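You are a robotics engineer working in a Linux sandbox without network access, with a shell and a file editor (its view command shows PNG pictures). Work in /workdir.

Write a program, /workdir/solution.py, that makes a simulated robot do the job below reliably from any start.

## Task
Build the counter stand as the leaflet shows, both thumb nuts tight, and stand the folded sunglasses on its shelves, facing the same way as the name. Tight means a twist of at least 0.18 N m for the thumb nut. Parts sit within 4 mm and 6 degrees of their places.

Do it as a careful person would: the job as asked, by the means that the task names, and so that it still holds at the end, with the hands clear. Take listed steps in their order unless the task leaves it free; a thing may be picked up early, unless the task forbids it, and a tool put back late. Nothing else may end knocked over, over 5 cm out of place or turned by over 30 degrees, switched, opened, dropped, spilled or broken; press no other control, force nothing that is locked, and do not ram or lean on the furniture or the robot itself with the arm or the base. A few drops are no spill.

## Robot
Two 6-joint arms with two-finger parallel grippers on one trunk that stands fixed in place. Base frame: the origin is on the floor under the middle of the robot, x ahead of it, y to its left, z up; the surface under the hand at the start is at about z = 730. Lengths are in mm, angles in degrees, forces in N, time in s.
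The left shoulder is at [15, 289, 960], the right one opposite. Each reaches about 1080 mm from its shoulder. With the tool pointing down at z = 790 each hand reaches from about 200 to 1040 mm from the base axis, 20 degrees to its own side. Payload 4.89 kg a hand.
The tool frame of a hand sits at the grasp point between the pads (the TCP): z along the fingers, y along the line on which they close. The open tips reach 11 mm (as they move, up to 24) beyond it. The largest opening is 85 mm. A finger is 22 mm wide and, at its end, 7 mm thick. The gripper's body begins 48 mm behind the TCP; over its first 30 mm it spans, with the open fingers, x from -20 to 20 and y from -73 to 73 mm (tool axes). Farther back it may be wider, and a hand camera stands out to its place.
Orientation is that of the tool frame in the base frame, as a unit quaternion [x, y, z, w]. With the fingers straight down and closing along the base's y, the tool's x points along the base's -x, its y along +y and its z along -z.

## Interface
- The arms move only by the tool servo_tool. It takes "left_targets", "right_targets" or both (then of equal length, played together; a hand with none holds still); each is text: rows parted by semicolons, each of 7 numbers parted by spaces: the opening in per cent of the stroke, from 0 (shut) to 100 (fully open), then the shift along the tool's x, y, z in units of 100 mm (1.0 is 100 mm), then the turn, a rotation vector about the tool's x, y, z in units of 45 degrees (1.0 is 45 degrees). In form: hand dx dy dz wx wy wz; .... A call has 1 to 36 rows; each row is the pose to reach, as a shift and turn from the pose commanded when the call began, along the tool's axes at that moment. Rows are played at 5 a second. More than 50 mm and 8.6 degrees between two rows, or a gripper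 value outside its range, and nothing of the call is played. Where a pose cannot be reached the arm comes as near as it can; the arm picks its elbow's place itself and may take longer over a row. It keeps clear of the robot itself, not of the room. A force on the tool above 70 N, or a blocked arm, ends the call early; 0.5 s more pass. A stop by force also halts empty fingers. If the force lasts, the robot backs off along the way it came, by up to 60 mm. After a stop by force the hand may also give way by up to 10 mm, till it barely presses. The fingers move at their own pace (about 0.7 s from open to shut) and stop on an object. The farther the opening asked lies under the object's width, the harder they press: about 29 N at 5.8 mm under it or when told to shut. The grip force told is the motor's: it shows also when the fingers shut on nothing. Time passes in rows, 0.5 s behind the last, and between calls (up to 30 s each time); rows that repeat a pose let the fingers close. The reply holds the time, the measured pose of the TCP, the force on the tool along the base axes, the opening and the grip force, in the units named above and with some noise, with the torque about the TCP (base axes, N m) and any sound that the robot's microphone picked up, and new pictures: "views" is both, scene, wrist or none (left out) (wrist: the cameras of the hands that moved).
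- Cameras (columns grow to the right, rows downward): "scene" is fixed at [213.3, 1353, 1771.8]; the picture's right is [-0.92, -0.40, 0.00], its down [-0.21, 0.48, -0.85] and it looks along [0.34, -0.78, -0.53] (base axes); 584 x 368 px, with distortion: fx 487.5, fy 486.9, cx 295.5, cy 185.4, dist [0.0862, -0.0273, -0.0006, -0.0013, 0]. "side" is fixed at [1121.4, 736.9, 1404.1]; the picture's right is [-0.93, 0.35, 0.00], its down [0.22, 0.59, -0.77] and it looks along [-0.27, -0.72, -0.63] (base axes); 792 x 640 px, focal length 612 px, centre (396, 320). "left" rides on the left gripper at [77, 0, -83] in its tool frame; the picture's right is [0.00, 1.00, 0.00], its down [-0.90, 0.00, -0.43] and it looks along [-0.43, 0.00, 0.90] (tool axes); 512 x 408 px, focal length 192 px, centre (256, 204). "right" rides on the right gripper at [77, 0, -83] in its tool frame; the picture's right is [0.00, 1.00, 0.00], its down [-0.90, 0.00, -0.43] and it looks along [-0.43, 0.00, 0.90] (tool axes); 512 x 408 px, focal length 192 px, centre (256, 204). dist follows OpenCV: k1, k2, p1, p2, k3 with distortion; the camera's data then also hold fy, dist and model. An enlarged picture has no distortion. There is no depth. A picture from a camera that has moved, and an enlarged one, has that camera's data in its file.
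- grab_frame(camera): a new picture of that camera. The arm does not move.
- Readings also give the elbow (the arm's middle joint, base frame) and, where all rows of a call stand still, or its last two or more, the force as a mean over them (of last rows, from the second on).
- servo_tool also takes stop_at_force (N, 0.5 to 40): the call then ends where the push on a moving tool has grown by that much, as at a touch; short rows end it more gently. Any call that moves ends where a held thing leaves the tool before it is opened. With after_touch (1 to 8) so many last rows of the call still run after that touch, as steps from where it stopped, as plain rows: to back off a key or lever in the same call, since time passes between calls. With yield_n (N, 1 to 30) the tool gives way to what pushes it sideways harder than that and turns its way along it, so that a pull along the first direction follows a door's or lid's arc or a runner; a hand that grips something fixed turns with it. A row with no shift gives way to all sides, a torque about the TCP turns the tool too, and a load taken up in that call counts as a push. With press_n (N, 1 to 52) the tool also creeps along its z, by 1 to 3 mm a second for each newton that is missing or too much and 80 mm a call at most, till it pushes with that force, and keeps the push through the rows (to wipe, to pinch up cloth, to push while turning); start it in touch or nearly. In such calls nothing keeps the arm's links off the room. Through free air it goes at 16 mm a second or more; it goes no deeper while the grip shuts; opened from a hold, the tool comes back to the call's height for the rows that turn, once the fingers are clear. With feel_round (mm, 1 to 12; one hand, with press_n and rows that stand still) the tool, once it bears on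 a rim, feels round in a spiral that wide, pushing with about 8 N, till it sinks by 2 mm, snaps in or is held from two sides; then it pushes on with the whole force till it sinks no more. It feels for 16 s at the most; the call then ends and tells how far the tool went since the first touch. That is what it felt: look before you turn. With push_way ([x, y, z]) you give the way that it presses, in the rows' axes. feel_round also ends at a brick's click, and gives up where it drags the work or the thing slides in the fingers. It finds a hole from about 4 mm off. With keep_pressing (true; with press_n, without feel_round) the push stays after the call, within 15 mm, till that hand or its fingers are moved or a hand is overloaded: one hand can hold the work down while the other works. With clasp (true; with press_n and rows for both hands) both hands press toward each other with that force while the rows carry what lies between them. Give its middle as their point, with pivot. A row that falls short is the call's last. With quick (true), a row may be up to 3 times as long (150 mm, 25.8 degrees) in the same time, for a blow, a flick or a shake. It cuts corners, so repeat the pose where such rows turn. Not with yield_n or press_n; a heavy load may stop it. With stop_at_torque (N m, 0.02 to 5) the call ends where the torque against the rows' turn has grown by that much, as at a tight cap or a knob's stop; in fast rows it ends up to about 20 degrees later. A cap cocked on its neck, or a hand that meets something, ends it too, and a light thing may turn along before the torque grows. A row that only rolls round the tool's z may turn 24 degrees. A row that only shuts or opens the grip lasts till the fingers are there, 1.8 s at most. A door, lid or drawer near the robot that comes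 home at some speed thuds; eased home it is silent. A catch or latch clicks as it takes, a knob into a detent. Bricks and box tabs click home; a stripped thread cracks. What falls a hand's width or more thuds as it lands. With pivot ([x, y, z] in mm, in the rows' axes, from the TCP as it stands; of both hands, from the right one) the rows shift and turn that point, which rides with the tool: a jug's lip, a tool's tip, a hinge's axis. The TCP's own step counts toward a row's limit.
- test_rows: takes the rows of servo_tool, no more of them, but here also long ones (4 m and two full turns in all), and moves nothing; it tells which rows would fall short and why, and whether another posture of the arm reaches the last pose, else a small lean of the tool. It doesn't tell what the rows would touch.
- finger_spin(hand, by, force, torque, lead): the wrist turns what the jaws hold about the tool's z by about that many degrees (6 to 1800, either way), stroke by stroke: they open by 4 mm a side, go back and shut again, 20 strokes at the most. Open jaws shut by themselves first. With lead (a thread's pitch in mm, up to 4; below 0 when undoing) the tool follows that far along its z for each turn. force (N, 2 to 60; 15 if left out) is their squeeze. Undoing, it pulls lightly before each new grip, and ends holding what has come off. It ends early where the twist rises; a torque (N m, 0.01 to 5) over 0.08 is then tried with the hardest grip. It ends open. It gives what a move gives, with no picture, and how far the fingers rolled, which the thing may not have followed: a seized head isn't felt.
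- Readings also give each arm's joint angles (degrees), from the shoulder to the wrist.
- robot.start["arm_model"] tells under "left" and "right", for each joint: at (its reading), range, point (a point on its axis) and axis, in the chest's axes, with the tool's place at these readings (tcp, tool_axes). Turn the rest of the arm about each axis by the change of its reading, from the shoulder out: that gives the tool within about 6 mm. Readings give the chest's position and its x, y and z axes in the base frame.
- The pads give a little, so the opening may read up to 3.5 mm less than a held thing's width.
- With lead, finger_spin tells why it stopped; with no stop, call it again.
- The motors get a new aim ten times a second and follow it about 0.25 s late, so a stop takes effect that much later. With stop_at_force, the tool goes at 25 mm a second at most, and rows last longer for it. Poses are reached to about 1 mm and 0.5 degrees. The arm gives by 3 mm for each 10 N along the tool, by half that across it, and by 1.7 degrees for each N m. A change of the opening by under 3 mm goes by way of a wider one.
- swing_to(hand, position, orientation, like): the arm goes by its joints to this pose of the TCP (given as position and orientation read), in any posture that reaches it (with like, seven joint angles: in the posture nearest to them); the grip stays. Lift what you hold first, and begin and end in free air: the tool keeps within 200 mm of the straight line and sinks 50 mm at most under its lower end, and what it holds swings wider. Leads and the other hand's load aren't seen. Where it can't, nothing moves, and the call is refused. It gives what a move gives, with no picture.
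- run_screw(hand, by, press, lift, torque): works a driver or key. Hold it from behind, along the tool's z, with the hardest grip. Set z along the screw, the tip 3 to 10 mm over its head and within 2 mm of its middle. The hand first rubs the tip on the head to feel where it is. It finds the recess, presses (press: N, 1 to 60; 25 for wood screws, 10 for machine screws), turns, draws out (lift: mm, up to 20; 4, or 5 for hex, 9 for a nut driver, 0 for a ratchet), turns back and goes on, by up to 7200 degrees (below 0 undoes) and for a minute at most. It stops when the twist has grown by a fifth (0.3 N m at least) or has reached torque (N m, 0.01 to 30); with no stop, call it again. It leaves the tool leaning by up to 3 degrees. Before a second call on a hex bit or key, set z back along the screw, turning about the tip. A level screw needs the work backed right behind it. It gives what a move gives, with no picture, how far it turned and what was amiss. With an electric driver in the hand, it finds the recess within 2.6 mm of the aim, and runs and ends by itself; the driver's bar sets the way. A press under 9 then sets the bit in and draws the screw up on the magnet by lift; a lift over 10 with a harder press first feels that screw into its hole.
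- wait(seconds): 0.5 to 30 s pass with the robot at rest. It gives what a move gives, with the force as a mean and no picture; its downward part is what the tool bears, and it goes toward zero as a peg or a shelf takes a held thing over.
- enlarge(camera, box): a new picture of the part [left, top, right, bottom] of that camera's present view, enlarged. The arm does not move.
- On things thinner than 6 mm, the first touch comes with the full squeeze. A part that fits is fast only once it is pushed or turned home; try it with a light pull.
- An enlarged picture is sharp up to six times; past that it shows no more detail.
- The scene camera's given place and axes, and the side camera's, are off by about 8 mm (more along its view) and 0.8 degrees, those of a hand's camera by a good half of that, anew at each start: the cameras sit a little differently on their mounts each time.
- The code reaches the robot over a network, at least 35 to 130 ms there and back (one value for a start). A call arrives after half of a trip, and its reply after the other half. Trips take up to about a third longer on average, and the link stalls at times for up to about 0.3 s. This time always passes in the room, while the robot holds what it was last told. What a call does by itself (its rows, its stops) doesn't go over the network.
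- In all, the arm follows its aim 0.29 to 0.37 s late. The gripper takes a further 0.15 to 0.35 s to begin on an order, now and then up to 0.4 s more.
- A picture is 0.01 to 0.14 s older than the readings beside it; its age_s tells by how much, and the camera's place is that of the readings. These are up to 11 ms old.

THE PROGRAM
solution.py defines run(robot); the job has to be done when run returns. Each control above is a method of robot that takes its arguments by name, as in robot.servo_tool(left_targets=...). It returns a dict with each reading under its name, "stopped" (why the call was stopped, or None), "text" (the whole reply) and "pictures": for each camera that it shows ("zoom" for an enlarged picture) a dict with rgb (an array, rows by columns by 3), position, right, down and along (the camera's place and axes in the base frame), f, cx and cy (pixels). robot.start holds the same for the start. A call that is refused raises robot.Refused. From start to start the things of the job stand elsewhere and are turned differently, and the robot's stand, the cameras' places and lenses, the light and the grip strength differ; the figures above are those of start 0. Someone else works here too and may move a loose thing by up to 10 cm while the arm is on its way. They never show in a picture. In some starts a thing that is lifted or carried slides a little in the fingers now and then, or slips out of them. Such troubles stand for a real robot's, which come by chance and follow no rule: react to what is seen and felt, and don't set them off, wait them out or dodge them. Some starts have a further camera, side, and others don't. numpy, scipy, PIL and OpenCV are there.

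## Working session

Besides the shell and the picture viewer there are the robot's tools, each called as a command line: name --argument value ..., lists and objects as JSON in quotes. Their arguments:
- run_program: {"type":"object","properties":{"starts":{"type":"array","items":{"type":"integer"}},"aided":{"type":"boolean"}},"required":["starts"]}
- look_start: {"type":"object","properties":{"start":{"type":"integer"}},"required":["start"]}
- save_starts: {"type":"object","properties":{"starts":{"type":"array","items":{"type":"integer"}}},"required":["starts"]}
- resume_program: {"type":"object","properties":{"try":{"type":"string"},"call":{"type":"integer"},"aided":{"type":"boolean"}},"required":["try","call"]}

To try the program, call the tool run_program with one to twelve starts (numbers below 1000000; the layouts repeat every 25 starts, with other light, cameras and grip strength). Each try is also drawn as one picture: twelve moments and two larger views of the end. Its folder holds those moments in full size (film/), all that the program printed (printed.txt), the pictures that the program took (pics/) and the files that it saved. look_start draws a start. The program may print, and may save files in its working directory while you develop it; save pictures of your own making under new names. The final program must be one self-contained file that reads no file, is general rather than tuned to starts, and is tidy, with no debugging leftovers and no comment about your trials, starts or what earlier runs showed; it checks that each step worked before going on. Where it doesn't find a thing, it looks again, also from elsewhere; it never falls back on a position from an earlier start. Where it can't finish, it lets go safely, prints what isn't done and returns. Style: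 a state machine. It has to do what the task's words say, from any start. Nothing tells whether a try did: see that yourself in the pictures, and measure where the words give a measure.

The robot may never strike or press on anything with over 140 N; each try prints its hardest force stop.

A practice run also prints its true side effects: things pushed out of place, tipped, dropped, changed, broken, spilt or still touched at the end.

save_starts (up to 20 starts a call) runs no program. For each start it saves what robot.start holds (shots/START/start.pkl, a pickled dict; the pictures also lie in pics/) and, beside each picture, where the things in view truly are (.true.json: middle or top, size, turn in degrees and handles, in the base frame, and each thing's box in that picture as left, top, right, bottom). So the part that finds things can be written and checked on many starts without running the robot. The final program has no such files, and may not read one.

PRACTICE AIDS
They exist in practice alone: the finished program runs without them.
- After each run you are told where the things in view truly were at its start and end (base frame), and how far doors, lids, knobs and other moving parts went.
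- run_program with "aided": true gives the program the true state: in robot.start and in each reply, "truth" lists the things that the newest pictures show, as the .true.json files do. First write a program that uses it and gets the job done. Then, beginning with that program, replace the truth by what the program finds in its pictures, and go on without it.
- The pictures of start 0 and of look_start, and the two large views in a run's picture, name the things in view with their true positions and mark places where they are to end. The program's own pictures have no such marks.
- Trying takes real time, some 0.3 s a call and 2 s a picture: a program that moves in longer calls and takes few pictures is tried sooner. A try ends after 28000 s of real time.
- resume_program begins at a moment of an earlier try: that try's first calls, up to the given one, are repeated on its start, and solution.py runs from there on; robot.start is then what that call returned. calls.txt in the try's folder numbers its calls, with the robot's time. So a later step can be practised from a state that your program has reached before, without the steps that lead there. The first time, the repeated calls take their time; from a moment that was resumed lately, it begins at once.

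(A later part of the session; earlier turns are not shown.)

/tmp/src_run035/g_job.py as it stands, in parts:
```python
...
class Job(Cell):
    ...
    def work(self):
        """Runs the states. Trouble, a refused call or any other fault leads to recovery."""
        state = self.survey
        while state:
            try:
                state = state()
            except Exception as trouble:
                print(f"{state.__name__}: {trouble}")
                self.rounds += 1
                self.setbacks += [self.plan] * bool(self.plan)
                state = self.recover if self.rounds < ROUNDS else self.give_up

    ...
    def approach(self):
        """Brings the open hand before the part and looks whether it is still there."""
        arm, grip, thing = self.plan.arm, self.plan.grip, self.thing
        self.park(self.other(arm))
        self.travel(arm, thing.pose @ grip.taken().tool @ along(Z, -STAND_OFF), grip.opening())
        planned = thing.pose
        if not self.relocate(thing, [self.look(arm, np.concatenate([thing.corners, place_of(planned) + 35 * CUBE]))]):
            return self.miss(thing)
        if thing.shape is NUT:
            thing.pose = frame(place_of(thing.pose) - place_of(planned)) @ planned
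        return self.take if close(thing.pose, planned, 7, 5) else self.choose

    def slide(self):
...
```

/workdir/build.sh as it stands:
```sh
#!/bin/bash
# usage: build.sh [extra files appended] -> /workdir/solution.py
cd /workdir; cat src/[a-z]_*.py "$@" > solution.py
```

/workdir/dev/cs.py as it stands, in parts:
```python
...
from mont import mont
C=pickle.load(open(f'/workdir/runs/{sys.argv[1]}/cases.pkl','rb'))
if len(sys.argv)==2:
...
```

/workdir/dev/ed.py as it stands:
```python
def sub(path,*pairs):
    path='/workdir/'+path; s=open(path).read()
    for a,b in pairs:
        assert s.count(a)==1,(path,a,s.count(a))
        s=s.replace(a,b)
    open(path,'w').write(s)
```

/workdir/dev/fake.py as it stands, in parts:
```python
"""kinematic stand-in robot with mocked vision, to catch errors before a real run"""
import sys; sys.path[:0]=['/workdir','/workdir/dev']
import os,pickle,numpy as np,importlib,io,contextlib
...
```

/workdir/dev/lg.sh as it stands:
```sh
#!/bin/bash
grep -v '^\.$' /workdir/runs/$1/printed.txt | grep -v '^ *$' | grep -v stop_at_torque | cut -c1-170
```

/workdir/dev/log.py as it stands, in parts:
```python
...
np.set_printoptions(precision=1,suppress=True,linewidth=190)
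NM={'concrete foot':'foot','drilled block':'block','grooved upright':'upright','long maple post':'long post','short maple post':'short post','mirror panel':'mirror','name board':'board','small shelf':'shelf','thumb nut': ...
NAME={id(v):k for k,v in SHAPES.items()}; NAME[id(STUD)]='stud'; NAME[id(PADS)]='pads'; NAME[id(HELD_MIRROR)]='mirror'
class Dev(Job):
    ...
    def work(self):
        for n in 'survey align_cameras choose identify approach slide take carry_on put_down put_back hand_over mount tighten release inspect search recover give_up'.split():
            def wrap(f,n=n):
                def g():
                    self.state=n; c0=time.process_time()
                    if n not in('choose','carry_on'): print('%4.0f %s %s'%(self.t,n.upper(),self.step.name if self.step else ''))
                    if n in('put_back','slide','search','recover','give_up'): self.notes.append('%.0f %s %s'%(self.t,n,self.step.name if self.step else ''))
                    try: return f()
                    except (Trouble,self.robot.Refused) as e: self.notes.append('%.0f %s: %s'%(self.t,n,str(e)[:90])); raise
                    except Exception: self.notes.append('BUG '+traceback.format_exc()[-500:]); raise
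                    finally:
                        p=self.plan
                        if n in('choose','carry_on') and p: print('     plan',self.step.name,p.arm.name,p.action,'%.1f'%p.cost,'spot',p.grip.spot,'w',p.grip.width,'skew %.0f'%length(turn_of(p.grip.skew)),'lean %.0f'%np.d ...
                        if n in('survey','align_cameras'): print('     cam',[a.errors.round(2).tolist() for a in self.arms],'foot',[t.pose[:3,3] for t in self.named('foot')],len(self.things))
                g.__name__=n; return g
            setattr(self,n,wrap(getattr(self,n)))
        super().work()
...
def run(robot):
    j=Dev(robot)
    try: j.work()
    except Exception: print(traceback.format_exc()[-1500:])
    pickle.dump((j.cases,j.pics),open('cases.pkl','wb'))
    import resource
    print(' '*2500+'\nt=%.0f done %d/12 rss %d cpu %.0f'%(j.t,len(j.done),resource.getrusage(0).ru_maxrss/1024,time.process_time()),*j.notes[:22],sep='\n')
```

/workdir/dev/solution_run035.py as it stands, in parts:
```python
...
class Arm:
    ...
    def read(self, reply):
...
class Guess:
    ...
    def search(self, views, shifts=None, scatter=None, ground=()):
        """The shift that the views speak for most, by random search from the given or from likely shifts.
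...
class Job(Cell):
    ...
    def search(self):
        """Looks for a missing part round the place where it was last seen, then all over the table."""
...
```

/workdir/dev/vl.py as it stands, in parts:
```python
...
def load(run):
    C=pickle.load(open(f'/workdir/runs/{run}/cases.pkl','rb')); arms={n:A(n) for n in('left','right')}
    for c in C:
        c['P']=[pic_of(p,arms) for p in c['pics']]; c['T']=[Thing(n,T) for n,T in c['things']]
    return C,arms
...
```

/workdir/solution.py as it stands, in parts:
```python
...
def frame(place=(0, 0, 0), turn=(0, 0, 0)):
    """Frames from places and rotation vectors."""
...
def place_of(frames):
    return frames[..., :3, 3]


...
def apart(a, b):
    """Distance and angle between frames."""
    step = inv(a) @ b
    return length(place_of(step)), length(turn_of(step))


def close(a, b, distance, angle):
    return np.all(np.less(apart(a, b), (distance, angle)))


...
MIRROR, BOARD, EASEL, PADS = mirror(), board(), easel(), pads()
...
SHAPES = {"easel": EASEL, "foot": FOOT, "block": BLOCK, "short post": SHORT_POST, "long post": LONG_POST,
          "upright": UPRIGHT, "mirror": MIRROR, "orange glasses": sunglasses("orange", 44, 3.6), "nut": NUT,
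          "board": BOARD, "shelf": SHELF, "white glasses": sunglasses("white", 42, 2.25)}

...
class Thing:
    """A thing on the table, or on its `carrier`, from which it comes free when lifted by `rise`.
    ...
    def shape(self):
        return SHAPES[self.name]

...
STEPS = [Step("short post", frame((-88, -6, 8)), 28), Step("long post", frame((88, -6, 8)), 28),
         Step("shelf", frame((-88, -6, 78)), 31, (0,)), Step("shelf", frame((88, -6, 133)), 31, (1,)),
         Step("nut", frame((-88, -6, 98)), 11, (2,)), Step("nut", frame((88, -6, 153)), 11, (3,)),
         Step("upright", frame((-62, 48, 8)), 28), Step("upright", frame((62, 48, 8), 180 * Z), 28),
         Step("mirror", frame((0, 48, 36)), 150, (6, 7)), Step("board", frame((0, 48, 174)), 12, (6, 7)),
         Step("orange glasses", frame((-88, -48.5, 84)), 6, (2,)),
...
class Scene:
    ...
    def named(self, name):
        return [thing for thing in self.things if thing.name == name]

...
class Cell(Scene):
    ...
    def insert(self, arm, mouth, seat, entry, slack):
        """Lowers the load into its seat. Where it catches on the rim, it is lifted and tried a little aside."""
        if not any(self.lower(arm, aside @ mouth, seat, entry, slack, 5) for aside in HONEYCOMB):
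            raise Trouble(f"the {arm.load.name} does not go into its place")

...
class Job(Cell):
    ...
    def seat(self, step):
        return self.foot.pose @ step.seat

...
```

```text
                                                                                                                                                                                                                                                                                                                                                                                                                                                                                                                                                                                                                                                                                                                                                                                                                                                                                                                                                                                                                                                                                                                                                                                                                                                                                                                                                                                                                                                                                                                                                                                                                                                                                                                                                                                                                                                                                                                                                                                                                                                                                                                                                                                                                                                                                               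                                                                                                                                                                                                
t=1118 done 12/12 rss 216 cpu 56
538 take: the nut is no longer between the fingers
538 recover nut

start 510: the program ran to its end; ended at 1071 s after 594 calls; force stops 0; side effects: none; picture: runs/036_start510/film.png
truly, at the start (base frame, mm): concrete foot middle [811.0, -24.0, 748.0], turned -81.0 degrees; short maple post middle [756.0, 318.0, 787.0], turned -72.0 degrees; small shelf middle [981.0, -71.0, 740.0], turned 106.0 degrees; sample sunglasses middle [669.0, 80.0, 752.0], turned -77.0 degrees; long maple post middle [785.0, 232.0, 814.0], turned -72.0 degrees; small shelf middle [881.0, -360.0, 740.0], turned 148.0 degrees; sample sunglasses middle [653.0, -101.0, 751.0], turned -75.0 degrees; grooved upright middle [828.0, 341.0, 825.0], turned -72.0 degrees; grooved upright middle [856.0, 256.0, 825.0], turned 108.0 degrees; mirror panel middle [916.0, 323.0, 801.0], turned -72.0 degrees; name board middle [1038.0, -386.0, 746.0], turned -107.0 degrees; thumb nut middle [704.0, -343.0, 738.0], turned 154.0 degrees; thumb nut middle [755.0, -263.0, 738.0], turned -9.0 degrees; drilled block middle [839.0, 298.0, 743.0], turned -72.0 degrees; white sample sunglasses right temple middle [668.0, -101.0, 756.0], turned to 87.6 degrees (shut 88.0, open 0.0); white sample sunglasses left temple middle [661.0, -95.0, 756.0], turned to 88.0 degrees (shut 88.0, open 0.0)
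truly, at the end (base frame, mm): concrete foot middle [811.0, -24.0, 748.0], turned -81.0 degrees; short maple post middle [791.0, 62.0, 789.0], turned -81.0 degrees; small shelf middle [794.0, -116.0, 873.0], turned -82.0 degrees; sample sunglasses middle [749.0, 56.0, 835.0], turned -82.0 degrees; long maple post middle [816.0, -113.0, 816.0], turned -81.0 degrees; small shelf middle [770.0, 59.0, 818.0], turned -82.0 degrees; sample sunglasses middle [774.0, -118.0, 889.0], turned -81.0 degrees; grooved upright middle [849.0, 44.0, 827.0], turned -81.0 degrees; grooved upright middle [867.0, -79.0, 827.0], turned 99.0 degrees; mirror panel middle [859.0, -19.0, 831.0], turned -81.0 degrees; name board middle [858.0, -18.0, 920.0], turned -81.0 degrees; thumb nut middle [814.0, -113.0, 891.0], turned 128.0 degrees; thumb nut middle [790.0, 61.0, 836.0], turned 119.0 degrees
truly, parts that move: white sample sunglasses right temple turns from 88 (shut) to 0 (open) degrees: 87.6 at the start, 87.6 to 88 on the way, 87.6 at the end; white sample sunglasses left temple turns from 88 (shut) to 0 (open) degrees: 88 at the start, 88 to 88 on the way, 88 at the end; orange sample sunglasses right temple turns from 88 (shut) to 0 (open) degrees: 87.6 at the start, 87.6 to 87.6 on the way, 87.6 at the end; orange sample sunglasses left temple turns from 88 (shut) to 0 (open) degrees: 88 at the start, 88 to 88 on the way, 88 at the end
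                                                                                                                                                                                                                                                                                                                                                                                                                                                                                                                                                                                                                                                                                                                                                                                                                                                                                                                                                                                                                                                                                                                                                                                                                                                                                                                                                                                                                                                                                                                                                                                                                                                                                                                                                                                                                                                                                                                                                                                                                                                                                                                                                                                                                                                                                                                                                                                                                                                      
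t=1071 done 12/12 rss 263 cpu 70
288 put_down heard: thud
288 put_down: the shelf slipped out of the hand
288 recover shelf
294 search shelf
```

```bash
cd /workdir && ls -t dev | head -50 | tr '\n' ' '; grep -l "resume" dev/* 2>/dev/null; cat dev/drop.py
```

```text
solution_run035.py log.py pm.py solution_run031.py t33.py t32.py t31.py t30.py t29.py t28.py t27.py t26.py t25.py t24.py t23.py solution_run024.py t22.py t21.py t20.py t19.py t18.py t17.py t16.py t15.py t14.py fake.py t9.py t13.py drop.py t12.py t11.py t6.py t3.py t10.py fin.py t8.py lg.sh sv2.py b2.py newcams.pkl cal4.py cl.py pz.py vl.py short.py cal3.py t7.py mk.py fb.py t5.py 
class Dev(Dev):
    rng=None
    def align_cameras(self):
        r=super().align_cameras()
        self.pending=list(DROPS); self.rng=np.random.default_rng(int(self.arms[0].base[2]*7+self.foot.pose[0,3]*100))
        for i,s in enumerate(STEPS):
            if i not in KEEP: self.done[s]=Thing(s.name,frame((3000,0,0)))
        return r
    def inspect(self):
        self.done={s:t for s,t in self.done.items() if t in self.things}
        return super().inspect()
    def play(self,arm,tools,opening=None,**o):
        if arm.load and not o and len(tools)>10 and self.state in('mount','hand_over','put_down') and STEPS.index(self.step) in self.pending and self.origin.pose[2,2]>.9:
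            self.pending.remove(STEPS.index(self.step)); k=min(int(self.rng.integers(5,13)),len(tools)-4)
            super().play(arm,tools[:k],opening); self.notes.append('%.0f DROP %s at %s'%(self.t,arm.load.name,place_of(arm.load.pose)))
            return super().play(arm,tools[k:k+3],min(arm.width+12,85))
        return super().play(arm,tools,opening,**o)
```

```bash
cd /workdir && cat > dev/mkres.py <<'EOF'
"""usage: mkres.py LOGRUN STEP 'x,y,z' -> prints a harness that begins with a search for the step's part"""
import sys,pickle,numpy as np
sys.path.insert(0,'/workdir')
C,_=pickle.load(open(f'/workdir/runs/{sys.argv[1]}/cases.pkl','rb')); k=int(sys.argv[2])
names=['short post','long post','shelf','shelf','nut','nut','upright','upright','mirror','board','orange glasses','white glasses']
c=[c for c in C if c['state']=='approach' and c['shape']==names[k]][0]
print(f"""
class Dev(Dev):
    def survey(self):
        self.things=[Thing(n,np.array(p)) for n,p in {[(n,p.tolist()) for n,p,w in c['things']]}]
        for a,(e,t) in zip(self.arms,{[(c['cams'][h][0].tolist(),c['cams'][h][1].tolist()) for h in('left','right')]}):
            a.errors,a.table_tone=np.array(e),np.array(t,np.float32); a.opening=min(a.width,85)
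        self.table_outline=np.array({c['outline'].tolist()},np.float32); self.table_front=float(self.table_outline[:,0,0].min())
        for s in STEPS[:{k}]:
            self.step=s; t=min(self.named(s.name),key=lambda t:apart(t.pose,self.seat(s))[0]); t.carrier=self.foot; self.done[s]=t
        self.step=STEPS[{k}]; self.thing=[t for t in self.named(self.step.name) if t not in self.done.values()][0]
        if self.thing.shape.tall: self.thing.carrier,self.thing.rise=self.named('block')[0],26
        self.origin=replace(self.thing); self.last_seen=np.array([{sys.argv[3]}],float)
        for s in STEPS[{k}+1:]: self.done[s]=Thing(s.name,frame((3000,0,0)))
        return self.search
    def inspect(self):
        self.done={{s:t for s,t in self.done.items() if t in self.things}}
        return super().inspect()
""")
EOF
./build.sh dev/log.py; python3 dev/mkres.py 036_start460 8 '916,323,800' >> solution.py; python3 -c "import solution"
```

```text
(no output)
```

resume_program --try "035_start460" --call 503 --aided true

```text
start 460: the program ran to its end; ended at 1134 s after 109 calls; force stops 0; side effects: none; picture: runs/037_start460/film.png
truly, at the start (base frame, mm): concrete foot middle [811.0, -24.0, 748.0], turned -81.0 degrees; short maple post middle [756.0, 318.0, 787.0], turned -72.0 degrees; small shelf middle [981.0, -71.0, 740.0], turned 106.0 degrees; sample sunglasses middle [669.0, 80.0, 752.0], turned -77.0 degrees; long maple post middle [785.0, 232.0, 814.0], turned -72.0 degrees; small shelf middle [881.0, -360.0, 740.0], turned 148.0 degrees; sample sunglasses middle [653.0, -101.0, 751.0], turned -75.0 degrees; grooved upright middle [828.0, 341.0, 825.0], turned -72.0 degrees; grooved upright middle [856.0,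 256.0, 825.0], turned 108.0 degrees; mirror panel middle [916.0, 323.0, 801.0], turned -72.0 degrees; name board middle [1038.0, -386.0, 746.0], turned -107.0 degrees; thumb nut middle [704.0, -343.0, 738.0], turned 154.0 degrees; thumb nut middle [755.0, -263.0, 738.0], turned -9.0 degrees; white sample sunglasses right temple middle [668.0, -101.0, 756.0], turned to 87.6 degrees (shut 88.0, open 0.0); white sample sunglasses left temple middle [661.0, -95.0, 756.0], turned to 88.0 degrees (shut 88.0, open 0.0); orange sample sunglasses left temple middle [676.0, 85.0, 757.0], turned to 88.0 degrees (shut 88.0, open 0.0)
truly, at the end (base frame, mm): concrete foot middle [811.0, -24.0, 748.0], turned -81.0 degrees; short maple post middle [791.0, 62.0, 789.0], turned -81.0 degrees; small shelf middle [794.0, -116.0, 873.0], turned -82.0 degrees; sample sunglasses middle [669.0, 80.0, 752.0], turned -77.0 degrees; long maple post middle [816.0, -112.0, 816.0], turned -81.0 degrees; small shelf middle [770.0, 59.0, 818.0], turned -82.0 degrees; sample sunglasses middle [653.0, -101.0, 751.0], turned -75.0 degrees; grooved upright middle [849.0, 44.0, 827.0], turned -81.0 degrees; grooved upright middle [868.0, -79.0, 827.0], turned 98.0 degrees; mirror panel middle [859.0, -18.0, 831.0], turned -82.0 degrees; name board middle [1038.0, -386.0, 746.0], turned -107.0 degrees; thumb nut middle [814.0, -113.0, 891.0], turned 120.0 degrees; thumb nut middle [790.0, 62.0, 836.0], turned 43.0 degrees
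truly, parts that move: white sample sunglasses right temple turns from 88 (shut) to 0 (open) degrees: 87.6 at the start, 87.6 to 87.6 on the way, 87.6 at the end; white sample sunglasses left temple turns from 88 (shut) to 0 (open) degrees: 88 at the start, 88 to 88 on the way, 88 at the end; orange sample sunglasses left temple turns from 88 (shut) to 0 (open) degrees: 88 at the start, 88 to 88 on the way, 88 at the end; orange sample sunglasses right temple turns from 88 (shut) to 0 (open) degrees: 87.6 at the start, 87.6 to 87.6 on the way, 87.6 at the end
                                                                                                                                                                                                                                                                                                                                                                                                                                                                                                                                                                                                                                                                                                                                                                                                                                                                                                                                                                                                                                                                                                                                                                                                                                                                                                                                                                                                                                                                                                                                                                                                                                                                                                                                                                                                                                                                                                         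                                                                                                                                                                                                                                                                                                                                                                                                                                                                                                
t=1134 done 9/12 rss 215 cpu 45
0 search mirror
947 take: the mirror is no longer between the fingers
947 recover mirror
977 take: the fingers did not find the mirror
977 recover mirror
```

```bash
cd /workdir; dev/lg.sh 037_start460 | head -90; python3 dev/cl.py 037_start460 '[3,5,6,7,8,9,10,11]' | tail -3
```

```text
   0 SURVEY 
     cam [[-0.77, 5.1, 11.09, -0.57, 0.51, 0.02], [0.11, 1.23, -2.16, 0.13, -0.26, 0.08]] foot [array([810.8, -24.5, 729.8])] 15
   0 SEARCH mirror
     #0 measure foot q1.00 a0.69 s0.05 shift [-0.2 -0.6  0. ] [ 0. -0.  0.] | true [0.5 1.1 0.2] yaw 0 tilt 0
     #1 measure block q0.80 a0.76 s2.13 shift [ 1.5 -0.4  0. ] [ 0.   0.  -0.1] | true [0.1 0.6 0. ] yaw -0 tilt 0
     #2 measure mirror q0.44 a-0.15 s1.42 shift [-0.  -0.1 -0. ] [ 0.1 -0.3 -0.1] | true [ 25.   25.2 -46. ] yaw -8 tilt 108
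     #3 measure mirror q0.48 a-0.14 s1.41 shift [-1.4 -0.4 -0.8] [-0.7  0.8  0.8] | true [ 25.7  24.2 -45.2] yaw -9 tilt 108
     #4 find mirror q0.77 a0.59 s1.90 at [997.5 356.9 729.6] up [-0.   0.9  0.3] | true [2.3 1.6 4.3] yaw 2 tilt 108
     #5 measure mirror q0.66 a0.48 s3.34 shift [0.1 0.1 0. ] [0.  0.  0.2] | true [2.2 1.5 4.3] yaw 2 tilt 108
     #6 find mirror q0.80 a0.51 s3.45 at [878.3 339.4 775.6] up [-0.1  0.9 -0.3] | true [-0.3  0.3 -0.3] yaw -180 tilt 108
     plan mirror left seat 9.8 spot [-23.   0. 122.] w 4 skew 40 lean 30 cpu 7
 919 APPROACH mirror
     #7 measure mirror q0.79 a0.62 s0.73 shift [ 5.6 -1.   0. ] [ 0.  -0.  -1.1] | true [-5.9  1.3 -0.3] yaw -179 tilt 108
 938 TAKE mirror
     #8 measure mirror q0.53 a0.20 s0.56 shift [-6.  -1.4 -0. ] [-0.  -0.  -0.8] | true [10.1 10.7  2.7] yaw -179 tilt 90
take: the mirror is no longer between the fingers
 947 RECOVER mirror
     plan mirror left seat 9.8 spot [-23.   0. 122.] w 4 skew 40 lean 30 cpu 7
 953 APPROACH mirror
     #9 measure mirror q0.51 a0.26 s0.80 shift [-2.3  1.  -0. ] [-0.  -0.  -0.7] | true [4.3 7.4 1.7] yaw -180 tilt 93
     #10 find mirror q0.00 a0.00 s0.00 at [0. 0. 0.] up [0. 0. 1.] | true [947. 356. 692.] yaw -82 tilt 93
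 967 TAKE mirror
     #11 measure mirror q0.61 a0.12 s0.57 shift [1.4 0.  0. ] [-0.  -0.  -0.1] | true [3.9 8.3 2.7] yaw -179 tilt 91
     clasp w 0.0 22.0
take: the fingers did not find the mirror
 977 RECOVER mirror
     plan mirror left seat 10.8 spot [-23.   0. 122.] w 4 skew 40 lean 30 cpu 7
 982 APPROACH mirror
     #12 measure mirror q0.57 a0.22 s0.83 shift [-4.1  0.7  0. ] [ 0. -0. -0.] | true [5.4 7.6 0.7] yaw -179 tilt 98
     #13 find mirror q0.00 a0.00 s0.00 at [0. 0. 0.] up [0. 0. 1.] | true [944. 357. 691.] yaw -81 tilt 98
 991 TAKE mirror
     #14 measure mirror q0.54 a0.17 s0.57 shift [3.9 0.9 0. ] [0.  0.  0.6] | true [1.5 6.8 0.7] yaw -180 tilt 98
     clasp w 6.5 26.2
     plan mirror left seat 10.8 spot [-23.   0. 122.] w 4 skew 40 lean 30 cpu 0
1004 IDENTIFY mirror
     #15 measure mirror q0.39 a0.03 s1.73 shift [-7.  -0.1  0.1] [ 0.1 -7.  -0.2] | true [  2.2  -2.9 -21.1] yaw -177 tilt 145
     #16 measure mirror q0.62 a0.12 s1.77 shift [-1.1 -0.1 13.6] [ 0.1 -7.1 -0.2] | true [  7.4   6.2 -10.8] yaw -177 tilt 145
     markings -0.96
     markings -0.85
     #17 measure mirror q0.91 a0.32 s1.58 shift [-1.1  0.4  2.8] [-1.1 -0.9  0.4] | true [-0.7 -0.5  0.3] yaw -178 tilt 136
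     #18 measure mirror q0.72 a0.26 s1.58 shift [0.7 0.3 7.4] [-0.3 -0.8 -0.1] | true [-4.  -0.2  3.9] yaw -178 tilt 136
     markings -0.98
     markings 1.00
     plan mirror left hand over 3.2 spot [-23.   0. 122.] w 4 skew 0 lean 150 cpu 1
1042 HAND_OVER mirror
     #19 measure mirror q0.91 a0.53 s0.86 shift [ 2.7 -0.5 -0.6] [ 1.3 -6.1 -0.1] | true [0.3 0.1 0.3] yaw 179 tilt 96
     #20 measure mirror q0.90 a0.52 s0.86 shift [ 2.9 -0.4 -0.6] [ 1.2 -6.2 -0.2] | true [0.4 0.1 0.2] yaw 179 tilt 96
     clasp w 4.0 23.8
     plan mirror right seat 1.2 spot (32, 0, 124) w 4 skew 0 lean 45 cpu 0
1071 MOUNT mirror
     #21 measure mirror q0.92 a0.34 s1.35 shift [0.3 0.2 1.9] [-0.1  1.5 -0.2] | true [-0.2  0.1 -0.1] yaw 0 tilt 2
     #22 measure mirror q0.93 a0.34 s1.35 shift [0.2 0.2 1.9] [-0.1  1.5 -0.2] | true [-0.3  0.1 -0.1] yaw 0 tilt 2
     #23 measure upright q0.00 a0.00 s0.00 shift [-0. -0.  0.] [0. 0. 0.] | true [-0.   0.1  0.1] yaw -1 tilt 0
     #24 measure upright q0.92 a0.83 s0.41 shift [ 0.1 -0.3 -0.1] [ 0.1  0.2 -0.8] | true [ 0.2 -0.6  0.2] yaw 0 tilt 0
1104 RELEASE mirror
     #25 measure mirror q0.96 a0.59 s1.21 shift [0.  1.2 0.5] [ 0.5 -0.3 -0.3] | true [ 0.1 -0.9 -0.3] yaw -0 tilt 0
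     plan mirror right seat 1.2 spot (32, 0, 124) w 4 skew 0 lean 45 cpu 0
1112 INSPECT mirror
     #26 measure short post q0.91 a0.87 s0.35 shift [-0.3 -0.6 -0. ] [ 0.6 -0.1 -0.9] | true [ 0.1 -0.2  0.2] yaw 1 tilt 1
     #27 measure long post q1.00 a0.88 s0.75 shift [ 0.7 -0.  -0. ] [ 1.5  0.5 -1. ] | true [-0.6  1.8 -0.1] yaw 1 tilt 1
     #28 measure shelf q0.85 a0.80 s1.62 shift [-0.1  0.6 -0.2] [-0.6 -0.2 -0.1] | true [0.1 0.7 0.7] yaw -0 tilt 1
     #29 measure shelf q0.85 a0.76 s1.73 shift [-0.7  0.1  0.3] [-1.1  0.2 -0.2] | true [ 0.1 -0.4  0.8] yaw -0 tilt 1
     #30 measure nut q0.94 a0.65 s2.18 shift [-0.2 -0.  -0. ] [ 0.1 -0.8  0. ] | true [0.2 0.4 0.1] yaw 124 tilt 1
     #31 measure nut q0.92 a0.63 s2.10 shift [-0.3 -1.4 -0.3] [ 0.  0. -0.] | true [-0.5 -0.4  0.4] yaw -159 tilt 1
     #32 measure upright q0.88 a0.43 s1.11 shift [-0.8 -0.6  0.3] [-0.   0.1 -0.5] | true [ 0.5 -0.8 -0.2] yaw 0 tilt 0
     #33 measure upright q0.93 a0.55 s1.17 shift [2.2 0.1 0.4] [-0.  -0.3  0.4] | true [ 0.6 -1.6  0.1] yaw 0 tilt 0
     #34 measure mirror q0.93 a0.47 s0.60 shift [-0.   1.   0.3] [ 0.6 -0.   0.4] | true [-0.3 -1.  -0.6] yaw -1 tilt 0
The stand is built and the sunglasses stand on it.
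t=1134 done 9/12 rss 215 cpu 45
0 search mirror
947 take: the mirror is no longer between the fingers
947 recover mirror
977 take: the fingers did not find the mirror
977 recover mirror
import 0.8
```

View /tmp/m.png

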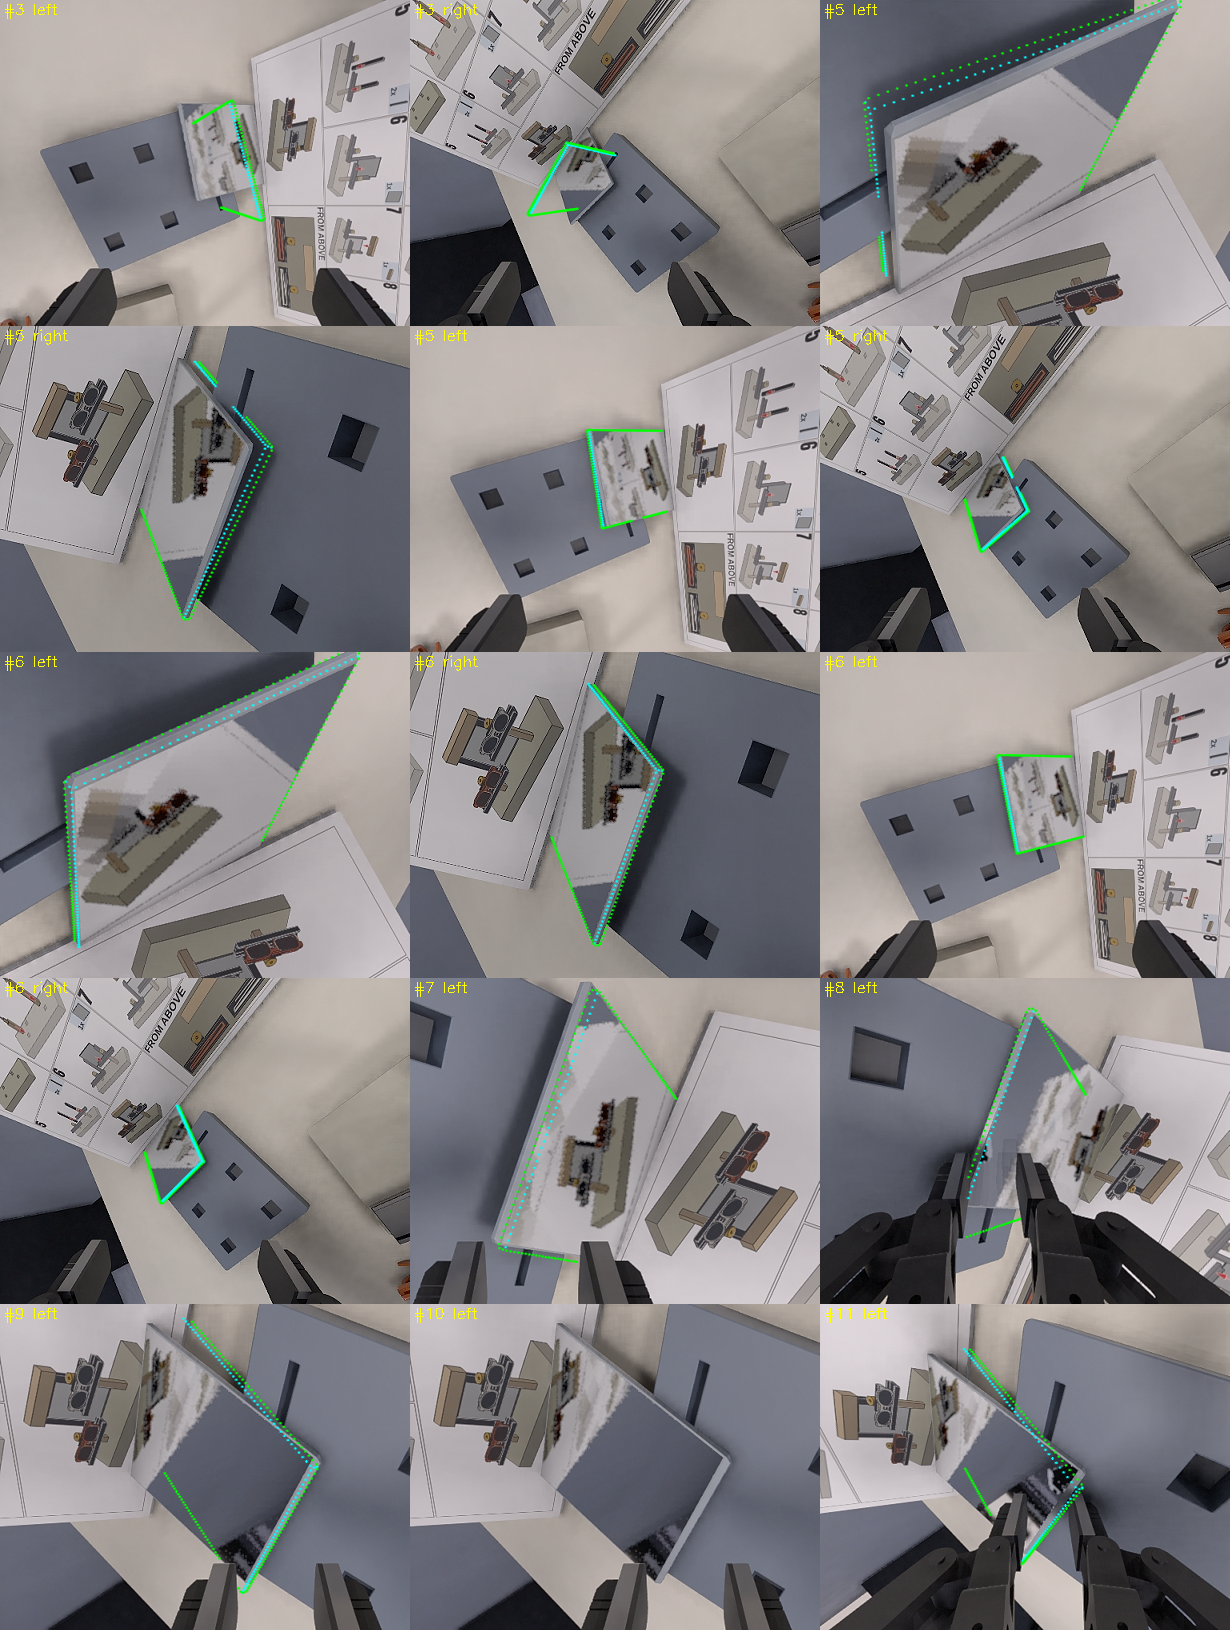

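```bash
cd /workdir && cat > /tmp/st.py <<'EOF'
import glob,re,numpy as np
def err(l):
    m=re.search(r'\| true \[([^\]]*)\]',l); return np.linalg.norm([float(x) for x in m.group(1).split()]) if m else np.nan
for f in sorted(glob.glob('runs/0[23]*/printed.txt')):
    L=open(f).read().split('\n'); state=''; best=None
    for i,l in enumerate(L):
        m=re.match(r' *\d+ ([A-Z_]+) ',l)
        if m:
            prev=state; state=m.group(1)
            if state=='APPROACH' and prev in('SEARCH','IDENTIFY'):
                name=l.split('APPROACH ')[1].strip()
                b=[x for x in L[max(0,i-14):i] if re.search(r'#\d+ (find|measure) '+name,x)]
                a=[x for x in L[i:i+3] if 'measure '+name in x]
                nxt=[x for x in L[i:i+12] if x.startswith(('take:','approach:'))]
                if a and b: print(f[5:17],name.ljust(14),'search',[round(float(err(x)),1) for x in b[-2:]],'approach %.1f'%err(a[0]),re.search(r'q\S+ a\S+ s\S+',a[0]).group(0),a[0].split('tilt')[-1],nxt[:1])
EOF
python3 /tmp/st.py
```

```text
020_start50/ board          search [0.6] approach 0.3 q0.92 a0.92 s0.78  0 []
020_start57/ board          search [0.8] approach 0.3 q0.90 a0.87 s0.91  0 []
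020_start60/ board          search [0.6] approach 0.4 q0.95 a0.92 s0.79  0 []
020_start68/ board          search [0.8] approach 0.4 q0.99 a0.87 s0.89  0 []
020_start73/ shelf          search [0.2, 0.2] approach 0.1 q0.94 a0.88 s1.09  0 []
020_start73/ board          search [0.6] approach 0.4 q0.99 a0.90 s0.80  0 []
020_start73/ orange glasses search [0.7, 0.7] approach 0.7 q0.61 a0.32 s0.80  90 []
021_start43/ upright        search [1.5, 0.9] approach 0.2 q0.89 a0.79 s0.93  85 []
021_start43/ mirror         search [0.7, 0.7] approach 1.0 q1.00 a0.43 s0.53  90 []
021_start7/p mirror         search [0.4, 366.9] approach 368.7 q0.68 a0.18 s0.52  90 ['take: the fingers did not find the mirror']
021_start7/p mirror         search [277.1, 230.0] approach 230.0 q0.50 a0.02 s0.86  90 []
021_start7/p mirror         search [1.7, 0.7] approach 0.8 q0.89 a0.45 s0.53  90 []
022_start101 shelf          search [0.6, 0.6] approach 0.5 q0.91 a0.89 s1.10  0 []
022_start101 shelf          search [0.3, 0.3] approach 0.4 q0.97 a0.91 s1.06  0 []
022_start101 nut            search [0.1, 0.1] approach 0.2 q0.99 a0.77 s1.14  0 []
022_start101 board          search [0.8] approach 0.4 q0.98 a0.93 s0.84  0 []
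022_start103 board          search [0.4] approach 0.5 q0.97 a0.91 s0.79  0 []
022_start106 board          search [0.5] approach 0.4 q0.97 a0.90 s0.76  0 []
022_start110 board          search [0.3] approach 0.4 q0.94 a0.90 s0.80  0 []
022_start113 board          search [1.1] approach 0.7 q0.96 a0.91 s0.84  0 []
022_start115 board          search [0.4] approach 0.4 q0.94 a0.91 s0.73  0 []
022_start116 board          search [0.9] approach 0.6 q0.93 a0.93 s1.03  0 []
022_start119 board          search [0.2] approach 0.0 q0.98 a0.91 s0.89  0 []
022_start123 board          search [0.7] approach 0.4 q0.99 a0.87 s0.81  0 []
022_start98/ board          search [0.4] approach 0.5 q0.96 a0.89 s0.80  0 []
023_start200 board          search [0.3] approach 0.3 q0.92 a0.90 s0.77  0 []
023_start202 shelf          search [3.2, 0.5] approach 0.9 q0.95 a0.91 s1.07  0 []
023_start202 nut            search [0.2, 0.2] approach 0.2 q0.90 a0.94 s1.16  0 []
023_start202 board          search [0.6] approach 0.4 q1.00 a0.91 s0.89  0 []
023_start204 short post     search [0.8, 0.8] approach 0.5 q0.95 a0.83 s0.82  0 []
023_start204 board          search [0.3] approach 0.5 q0.88 a0.91 s0.96  0 []
023_start205 upright        search [2.4, 0.3] approach 0.6 q0.82 a0.51 s0.92  90 []
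023_start205 board          search [0.3] approach 0.6 q1.00 a0.93 s0.86  0 []
023_start207 board          search [0.9] approach 0.5 q0.92 a0.92 s0.75  0 []
023_start208 board          search [0.3] approach 0.2 q0.91 a0.88 s0.89  0 []
023_start209 board          search [0.4] approach 0.4 q0.86 a0.84 s0.82  0 []
023_start211 shelf          search [0.4, 0.4] approach 0.4 q0.97 a0.87 s1.22  0 []
023_start211 mirror         search [0.5, 73.8] approach 0.6 q0.97 a0.61 s0.87  3 []
023_start211 board          search [0.2, 0.6] approach 0.3 q0.96 a0.89 s0.81  0 []
023_start212 shelf          search [0.4, 0.4] approach 1.1 q0.92 a0.89 s1.05  0 []
023_start212 nut            search [0.4, 0.4] approach 0.6 q0.96 a0.88 s1.04  0 []
023_start212 board          search [0.3] approach 0.1 q0.89 a0.94 s0.97  0 []
023_start214 nut            search [0.4, 0.4] approach 0.4 q0.99 a0.79 s1.10  0 []
023_start214 board          search [0.5] approach 0.2 q0.95 a0.92 s0.96  0 []
023_start217 board          search [1.3] approach 1.1 q0.92 a0.91 s0.97  0 []
023_start218 upright        search [1.4, 0.5] approach 0.5 q0.97 a0.74 s0.89  74 []
023_start218 board          search [0.4] approach 0.3 q1.00 a0.91 s0.89  0 []
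025_start312 upright        search [173.1, 2.8] approach 1.9 q0.83 a0.43 s0.47  0 []
025_start312 board          search [0.5] approach 0.3 q0.89 a0.91 s0.97  0 []
025_start313 board          search [0.6] approach 0.6 q0.96 a0.89 s0.84  0 []
025_start314 board          search [0.2] approach 0.4 q1.00 a0.92 s0.96  0 []
025_start315 board          search [0.5] approach 0.4 q0.98 a0.90 s0.74  0 []
025_start316 board          search [0.3] approach 0.6 q0.92 a0.94 s1.04  0 []
025_start317 board          search [1.6] approach 0.7 q0.91 a0.92 s0.97  0 []
025_start318 board          search [0.4] approach 0.3 q0.98 a0.91 s0.89  0 []
025_start319 board          search [0.3] approach 0.1 q1.00 a0.91 s0.89  0 []
025_start320 board          search [0.2] approach 0.4 q0.95 a0.90 s0.95  0 []
025_start321 shelf          search [0.1, 0.1] approach 0.2 q0.94 a0.92 s1.09  0 []
025_start321 upright        search [0.8, 0.9] approach 0.8 q0.94 a0.77 s0.95  103 []
025_start321 board          search [0.7] approach 0.5 q0.98 a0.89 s0.89  0 []
025_start322 board          search [0.7] approach 0.4 q0.95 a0.92 s0.82  0 []
025_start323 board          search [0.7] approach 0.5 q0.99 a0.87 s0.80  0 []
026_start325 upright        search [92.2, 52.2] approach 52.3 q0.37 a0.20 s0.72  103 ['take: the fingers did not find the upright']
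026_start325 upright        search [32.7, 2.3] approach 2.2 q0.74 a0.60 s0.96  103 []
026_start325 upright        search [1.8, 1.7] approach 1.5 q0.96 a0.78 s0.96  90 []
026_start325 mirror         search [1.8, 1.6] approach 0.7 q0.93 a0.64 s0.95  90 []
026_start331 mirror         search [0.7, 0.7] approach 2.3 q0.73 a0.40 s0.53  90 []
026_start337 mirror         search [2.1, 316.4] approach 316.9 q0.37 a0.12 s0.90  85 []
026_start344 upright        search [0.2, 0.3] approach 0.6 q0.93 a0.74 s0.93  90 []
027_start337 mirror         search [2.7, 1.0] approach 3.2 q0.96 a0.63 s0.91  102 []
027_start340 mirror         search [1.0, 1.0] approach 1.0 q0.81 a0.32 s0.80  90 []
027_start344 mirror         search [20.0, 244.1] approach 245.4 q0.74 a0.48 s0.68  7 ['take: the mirror is no longer between the fingers']
028_start350 upright        search [1.0, 0.9] approach 1.2 q0.94 a0.86 s0.73  0 []
028_start350 mirror         search [0.5, 0.5] approach 0.8 q0.98 a0.45 s0.53  90 []
028_start352 upright        search [0.5, 0.5] approach 0.7 q0.97 a0.67 s0.64  0 []
028_start352 mirror         search [0.4, 0.4] approach 1.4 q0.92 a0.47 s0.52  90 []
028_start354 upright        search [0.7, 0.7] approach 0.4 q0.96 a0.88 s0.84  90 []
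028_start354 mirror         search [22.4, 2.4] approach 5.9 q0.74 a0.21 s0.92  77 []
028_start356 upright        search [0.8, 0.8] approach 1.0 q0.97 a0.89 s0.89  90 []
028_start356 mirror         search [0.9, 240.8] approach 1.0 q0.78 a0.47 s0.38  40 []
028_start356 mirror         search [0.6, 0.4] approach 0.8 q0.95 a0.44 s0.52  90 []
028_start356 mirror         search [0.6, 0.6] approach 0.3 q0.93 a0.48 s0.75  90 ['take: the mirror is no longer between the fingers']
028_start356 mirror         search [0.2, 0.2] approach 1.5 q0.84 a0.52 s0.75  90 []
028_start363 upright        search [2.3, 1.1] approach 1.1 q0.95 a0.81 s1.02  75 []
028_start363 mirror         search [1.1, 1.0] approach 4.2 q0.90 a0.44 s0.95  90 []
028_start366 upright        search [0.3, 0.3] approach 0.9 q0.87 a0.70 s0.56  0 []
028_start366 mirror         search [1.0, 0.6] approach 0.7 q0.89 a0.49 s0.73  90 []
029_start402 mirror         search [2.0, 1.4] approach 1.3 q0.91 a0.76 s1.04  89 ['take: the fingers did not find the mirror']
029_start412 mirror         search [1.7, 0.8] approach 1.1 q0.74 a0.37 s0.96  90 []
029_start416 mirror         search [0.6, 0.6] approach 1.4 q0.90 a0.48 s0.85  90 []
029_start421 mirror         search [0.2, 0.2] approach 0.6 q0.78 a0.61 s0.73  90 []
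030_start406 mirror         search [0.6, 0.6] approach 1.3 q0.95 a0.43 s0.74  90 []
030_start419 mirror         search [0.6, 277.6] approach 0.9 q0.97 a0.68 s0.72  7 []
030_start422 mirror         search [0.8, 0.8] approach 1.5 q0.96 a0.41 s0.74  72 []
036_start460 board          search [0.5] approach 0.3 q0.96 a0.90 s0.80  0 []
036_start500 board          search [0.5] approach 0.3 q0.92 a0.91 s0.98  0 []
036_start501 nut            search [0.4, 0.4] approach 0.3 q0.98 a0.75 s0.79  90 []
036_start501 board          search [0.8] approach 1.4 q0.94 a0.90 s0.67  0 []
036_start502 shelf          search [0.3, 0.3] approach 0.2 q0.93 a0.92 s1.20  0 []
036_start502 board          search [0.6] approach 0.4 q0.99 a0.91 s0.89  0 []
036_start503 board          search [0.6] approach 0.4 q0.97 a0.91 s0.79  0 []
036_start504 short post     search [0.5, 0.5] approach 0.2 q0.99 a0.82 s0.72  90 []
036_start504 nut            search [0.6, 0.5] approach 0.4 q0.84 a0.83 s1.15  0 []
036_start504 nut            search [0.1, 0.1] approach 0.3 q1.00 a0.78 s1.18  0 []
036_start504 board          search [0.3] approach 0.4 q0.94 a0.90 s1.00  0 []
036_start505 board          search [0.8] approach 0.5 q0.99 a0.93 s0.86  0 []
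036_start506 board          search [0.8] approach 0.4 q0.99 a0.93 s0.76  0 []
036_start507 board          search [0.5] approach 0.2 q0.98 a0.91 s0.73  0 []
036_start508 board          search [0.6] approach 0.6 q0.93 a0.87 s0.89  0 []
036_start509 board          search [0.9] approach 0.4 q0.88 a0.80 s0.83  0 []
036_start510 shelf          search [0.2, 0.2] approach 0.3 q0.95 a0.90 s1.09  0 []
036_start510 board          search [0.5] approach 0.6 q0.93 a0.91 s0.78  0 []
037_start460 mirror         search [5.1, 0.5] approach 6.0 q0.79 a0.62 s0.73  108 ['take: the mirror is no longer between the fingers']
```

```bash
cd /workdir && cat > /tmp/e3.py <<'EOF'
import sys; sys.path.insert(0,'dev')
from ed import sub
sub('src/g_job.py',("""                self.rounds += 1
                self.setbacks += [self.plan] * bool(self.plan)
""","""                if state == self.take and self.setbacks and not self.holder:
                    self.last_seen = place_of(self.thing.pose)
                self.rounds += 1
                self.setbacks += [self.plan] * bool(self.plan)
"""),('''"""Runs the states. Trouble, a refused call or any other fault leads to recovery."""''',
'''"""Runs the states. Any fault leads to recovery; a part that was hard to take is then looked for anew."""'''),
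("""        return self.take if close(thing.pose, planned, 7, 5) else self.choose
""","""        if not close(thing.pose, planned, 7, 5):
            return self.choose
        if thing.shape is MIRROR and not thing.carrier:
            thing.pose = planned
        return self.take
"""))
EOF
python3 /tmp/e3.py; awk 'length>120' src/*.py
cat >> dev/drop.py <<'EOF'

    def give_up(self):
        super().give_up(); k=STEPS.index(self.step); self.notes.append('FAILED %d'%k)
        for i,s in enumerate(STEPS):
            if i==k or any(self.done.get(STEPS[n]) and self.done[STEPS[n]] not in self.things for n in s.supports): self.done.setdefault(s,Thing(s.name,frame((3000,0,0))))
        self.rounds,self.setbacks,self.last_seen=0,[],None
        return None if self.holder else self.choose
EOF
python3 - <<'EOF'
import sys; sys.path.insert(0,'/workdir/dev')
from ed import sub
sub('dev/log.py',("*j.notes[:22],","*[n for n in j.notes if not re.search('recover |search |heard|slipped out',n)][:24],"))
EOF
./build.sh dev/log.py && timeout 300 python3 dev/fake.py '[0]' shelf; ./build.sh dev/log.py dev/drop.py; echo >> solution.py; echo 'KEEP=[0,1,2,3,6,7,8,9,10,11]; DROPS=[8,9,10,11]' >> solution.py; python3 -c "import solution"
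```

```text
import 0.6
0 done 12 t 802 calls 343 pics 100 cpu 17 ['175 mount: the shelf slipped out of the hand', '175 recover shelf', '178 search shelf'] {11: 612} []
```

run_program --starts '[512,513,514,515,516,517,518,519,520,521,522,523]' --aided true

```text
start 512: the program ran to its end; ended at 1220 s after 579 calls; force stops 0; side effects: none; picture: runs/038_start512/film.png
truly, at the start (base frame, mm): concrete foot middle [846.0, 35.0, 748.0], turned -89.0 degrees; short maple post middle [701.0, 360.0, 787.0], turned -70.0 degrees; small shelf middle [751.0, -281.0, 740.0], turned 71.0 degrees; sample sunglasses middle [697.0, 101.0, 752.0], turned -110.0 degrees; long maple post middle [732.0, 275.0, 814.0], turned -70.0 degrees; small shelf middle [938.0, -301.0, 740.0], turned -96.0 degrees; sample sunglasses middle [636.0, -98.0, 751.0], turned -94.0 degrees; grooved upright middle [772.0, 385.0, 825.0], turned -70.0 degrees; grooved upright middle [803.0, 301.0, 825.0], turned 110.0 degrees; mirror panel middle [861.0, 370.0, 801.0], turned -70.0 degrees; name board middle [1103.0, -280.0, 746.0], turned -56.0 degrees; thumb nut middle [640.0, -319.0, 738.0], turned -57.0 degrees; thumb nut middle [866.0, -365.0, 738.0], turned 95.0 degrees; orange sample sunglasses left temple middle [707.0, 101.0, 757.0], turned to 88.0 degrees (shut 88.0, open 0.0); orange sample sunglasses right temple middle [709.0, 92.0, 757.0], turned to 87.6 degrees (shut 88.0, open 0.0); drilled block middle [784.0, 342.0, 743.0], turned -70.0 degrees
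truly, at the end (base frame, mm): concrete foot middle [846.0, 35.0, 748.0], turned -89.0 degrees; short maple post middle [838.0, 123.0, 789.0], turned -89.0 degrees; small shelf middle [817.0, 122.0, 817.0], turned -89.0 degrees; sample sunglasses middle [796.0, 122.0, 834.0], turned -90.0 degrees; long maple post middle [840.0, -53.0, 816.0], turned -89.0 degrees; small shelf middle [817.0, -53.0, 872.0], turned -89.0 degrees; sample sunglasses middle [795.0, -54.0, 889.0], turned -88.0 degrees; grooved upright middle [893.0, 97.0, 827.0], turned -89.0 degrees; grooved upright middle [895.0, -27.0, 827.0], turned 90.0 degrees; mirror panel middle [977.0, 259.0, 732.0], turned -59.0 degrees; name board middle [895.0, 36.0, 920.0], turned -89.0 degrees; thumb nut middle [640.0, -319.0, 738.0], turned -57.0 degrees; thumb nut middle [866.0, -365.0, 738.0], turned 95.0 degrees
truly, parts that move: orange sample sunglasses left temple turns from 88 (shut) to 0 (open) degrees: 88 at the start, 87.9 to 88 on the way, 88 at the end; orange sample sunglasses right temple turns from 88 (shut) to 0 (open) degrees: 87.6 at the start, 87.5 to 88 on the way, 87.6 at the end; white sample sunglasses right temple turns from 88 (shut) to 0 (open) degrees: 87.6 at the start, 80.9 to 88 on the way, 87.6 at the end; white sample sunglasses left temple turns from 88 (shut) to 0 (open) degrees: 88 at the start, 87.9 to 88 on the way, 88 at the end
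                                                                                                                                                                                                                                                                                                                                                                                                                                                                                                                                                                                                                                                                                                                                                                                                                                                                                                                                                                                                                                                                                                                                                                                                                                                                                                                                                                                                                                                                                                                                                                                                                                                                                                                                                                                                                                                                                                                                                                                                                                                                                                                                                                                                                                                      
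t=1220 done 9/12 rss 255 cpu 177
273 take: the shelf is no longer between the fingers
442 DROP mirror at [881.1 222.1 936.2]
635 give_up mirror
FAILED 8
701 DROP board at [1017.9 -411.8  842.2]
863 DROP orange glasses at [759.8 136.2 838.8]
1023 DROP white glasses at [753.7 -68.3 936.5]
1135 hand_over: the right hand met something

start 513: the program ran to its end; ended at 1283 s after 626 calls; force stops 0; side effects: none; picture: runs/038_start513/film.png
truly, at the start (base frame, mm): concrete foot middle [852.0, -59.0, 748.0], turned -91.0 degrees; short maple post middle [767.0, 261.0, 787.0], turned -67.0 degrees; small shelf middle [748.0, -479.0, 740.0], turned -5.0 degrees; sample sunglasses middle [714.0, -53.0, 752.0], turned -86.0 degrees; long maple post middle [802.0, 179.0, 814.0], turned -67.0 degrees; small shelf middle [1050.0, -390.0, 740.0], turned -111.0 degrees; sample sunglasses middle [664.0, -154.0, 751.0], turned -103.0 degrees; grooved upright middle [836.0, 291.0, 825.0], turned -67.0 degrees; grooved upright middle [871.0, 208.0, 825.0], turned 113.0 degrees; mirror panel middle [926.0, 279.0, 801.0], turned -67.0 degrees; name board middle [1037.0, -149.0, 746.0], turned 72.0 degrees; thumb nut middle [840.0, -333.0, 738.0], turned -179.0 degrees; thumb nut middle [723.0, -366.0, 738.0], turned 132.0 degrees; white sample sunglasses right temple middle [677.0, -161.0, 756.0], turned to 87.6 degrees (shut 88.0, open 0.0); white sample sunglasses left temple middle [674.0, -152.0, 756.0], turned to 88.0 degrees (shut 88.0, open 0.0); drilled block middle [851.0, 248.0, 743.0], turned -67.0 degrees
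truly, at the end (base frame, mm): concrete foot middle [852.0, -59.0, 748.0], turned -91.0 degrees; short maple post middle [847.0, 29.0, 789.0], turned -91.0 degrees; small shelf middle [825.0, 30.0, 817.0], turned -91.0 degrees; sample sunglasses middle [804.0, 30.0, 834.0], turned -91.0 degrees; long maple post middle [843.0, -147.0, 816.0], turned -1.0 degrees; small shelf middle [820.0, -146.0, 872.0], turned -91.0 degrees; sample sunglasses middle [799.0, -145.0, 888.0], turned -91.0 degrees; grooved upright middle [901.0, 2.0, 827.0], turned -91.0 degrees; grooved upright middle [899.0, -122.0, 827.0], turned 89.0 degrees; mirror panel middle [900.0, -61.0, 831.0], turned -91.0 degrees; name board middle [899.0, -59.0, 920.0], turned -91.0 degrees; thumb nut middle [840.0, -333.0, 738.0], turned -179.0 degrees; thumb nut middle [723.0, -366.0, 738.0], turned 132.0 degrees
truly, parts that move: white sample sunglasses right temple turns from 88 (shut) to 0 (open) degrees: 87.6 at the start, 87.6 to 88 on the way, 87.6 at the end; white sample sunglasses left temple turns from 88 (shut) to 0 (open) degrees: 88 at the start, 88 to 88 on the way, 88 at the end; orange sample sunglasses left temple turns from 88 (shut) to 0 (open) degrees: 88 at the start, 87.9 to 88 on the way, 88 at the end; orange sample sunglasses right temple turns from 88 (shut) to 0 (open) degrees: 87.6 at the start, 87.4 to 88 on the way, 87.6 at the end
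                                                                                                                                                                                                                                                                                                                                                                                                                                                                                                                                                                                                                                                                                                                                                                                                                                                                                                                                                                                                                                                                                                                                                                                                                                                                                                                                                                                                                                                                                                                                                                                                                                                                                                                                                                                                                                                                                                                                                                                                                                                                                                                                                                                                                                                                                                                                                                                
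t=1283 done 10/12 rss 311 cpu 181
408 DROP mirror at [824.3  66.5 932. ]
677 DROP board at [ 886.9 -467.9  821. ]
869 DROP orange glasses at [726.1  31.6 841.8]
1025 DROP white glasses at [ 803.7 -147.6  947.1]

start 514: the program ran to its end; ended at 1642 s after 804 calls; force stops 0; side effects: none; picture: runs/038_start514/film.png
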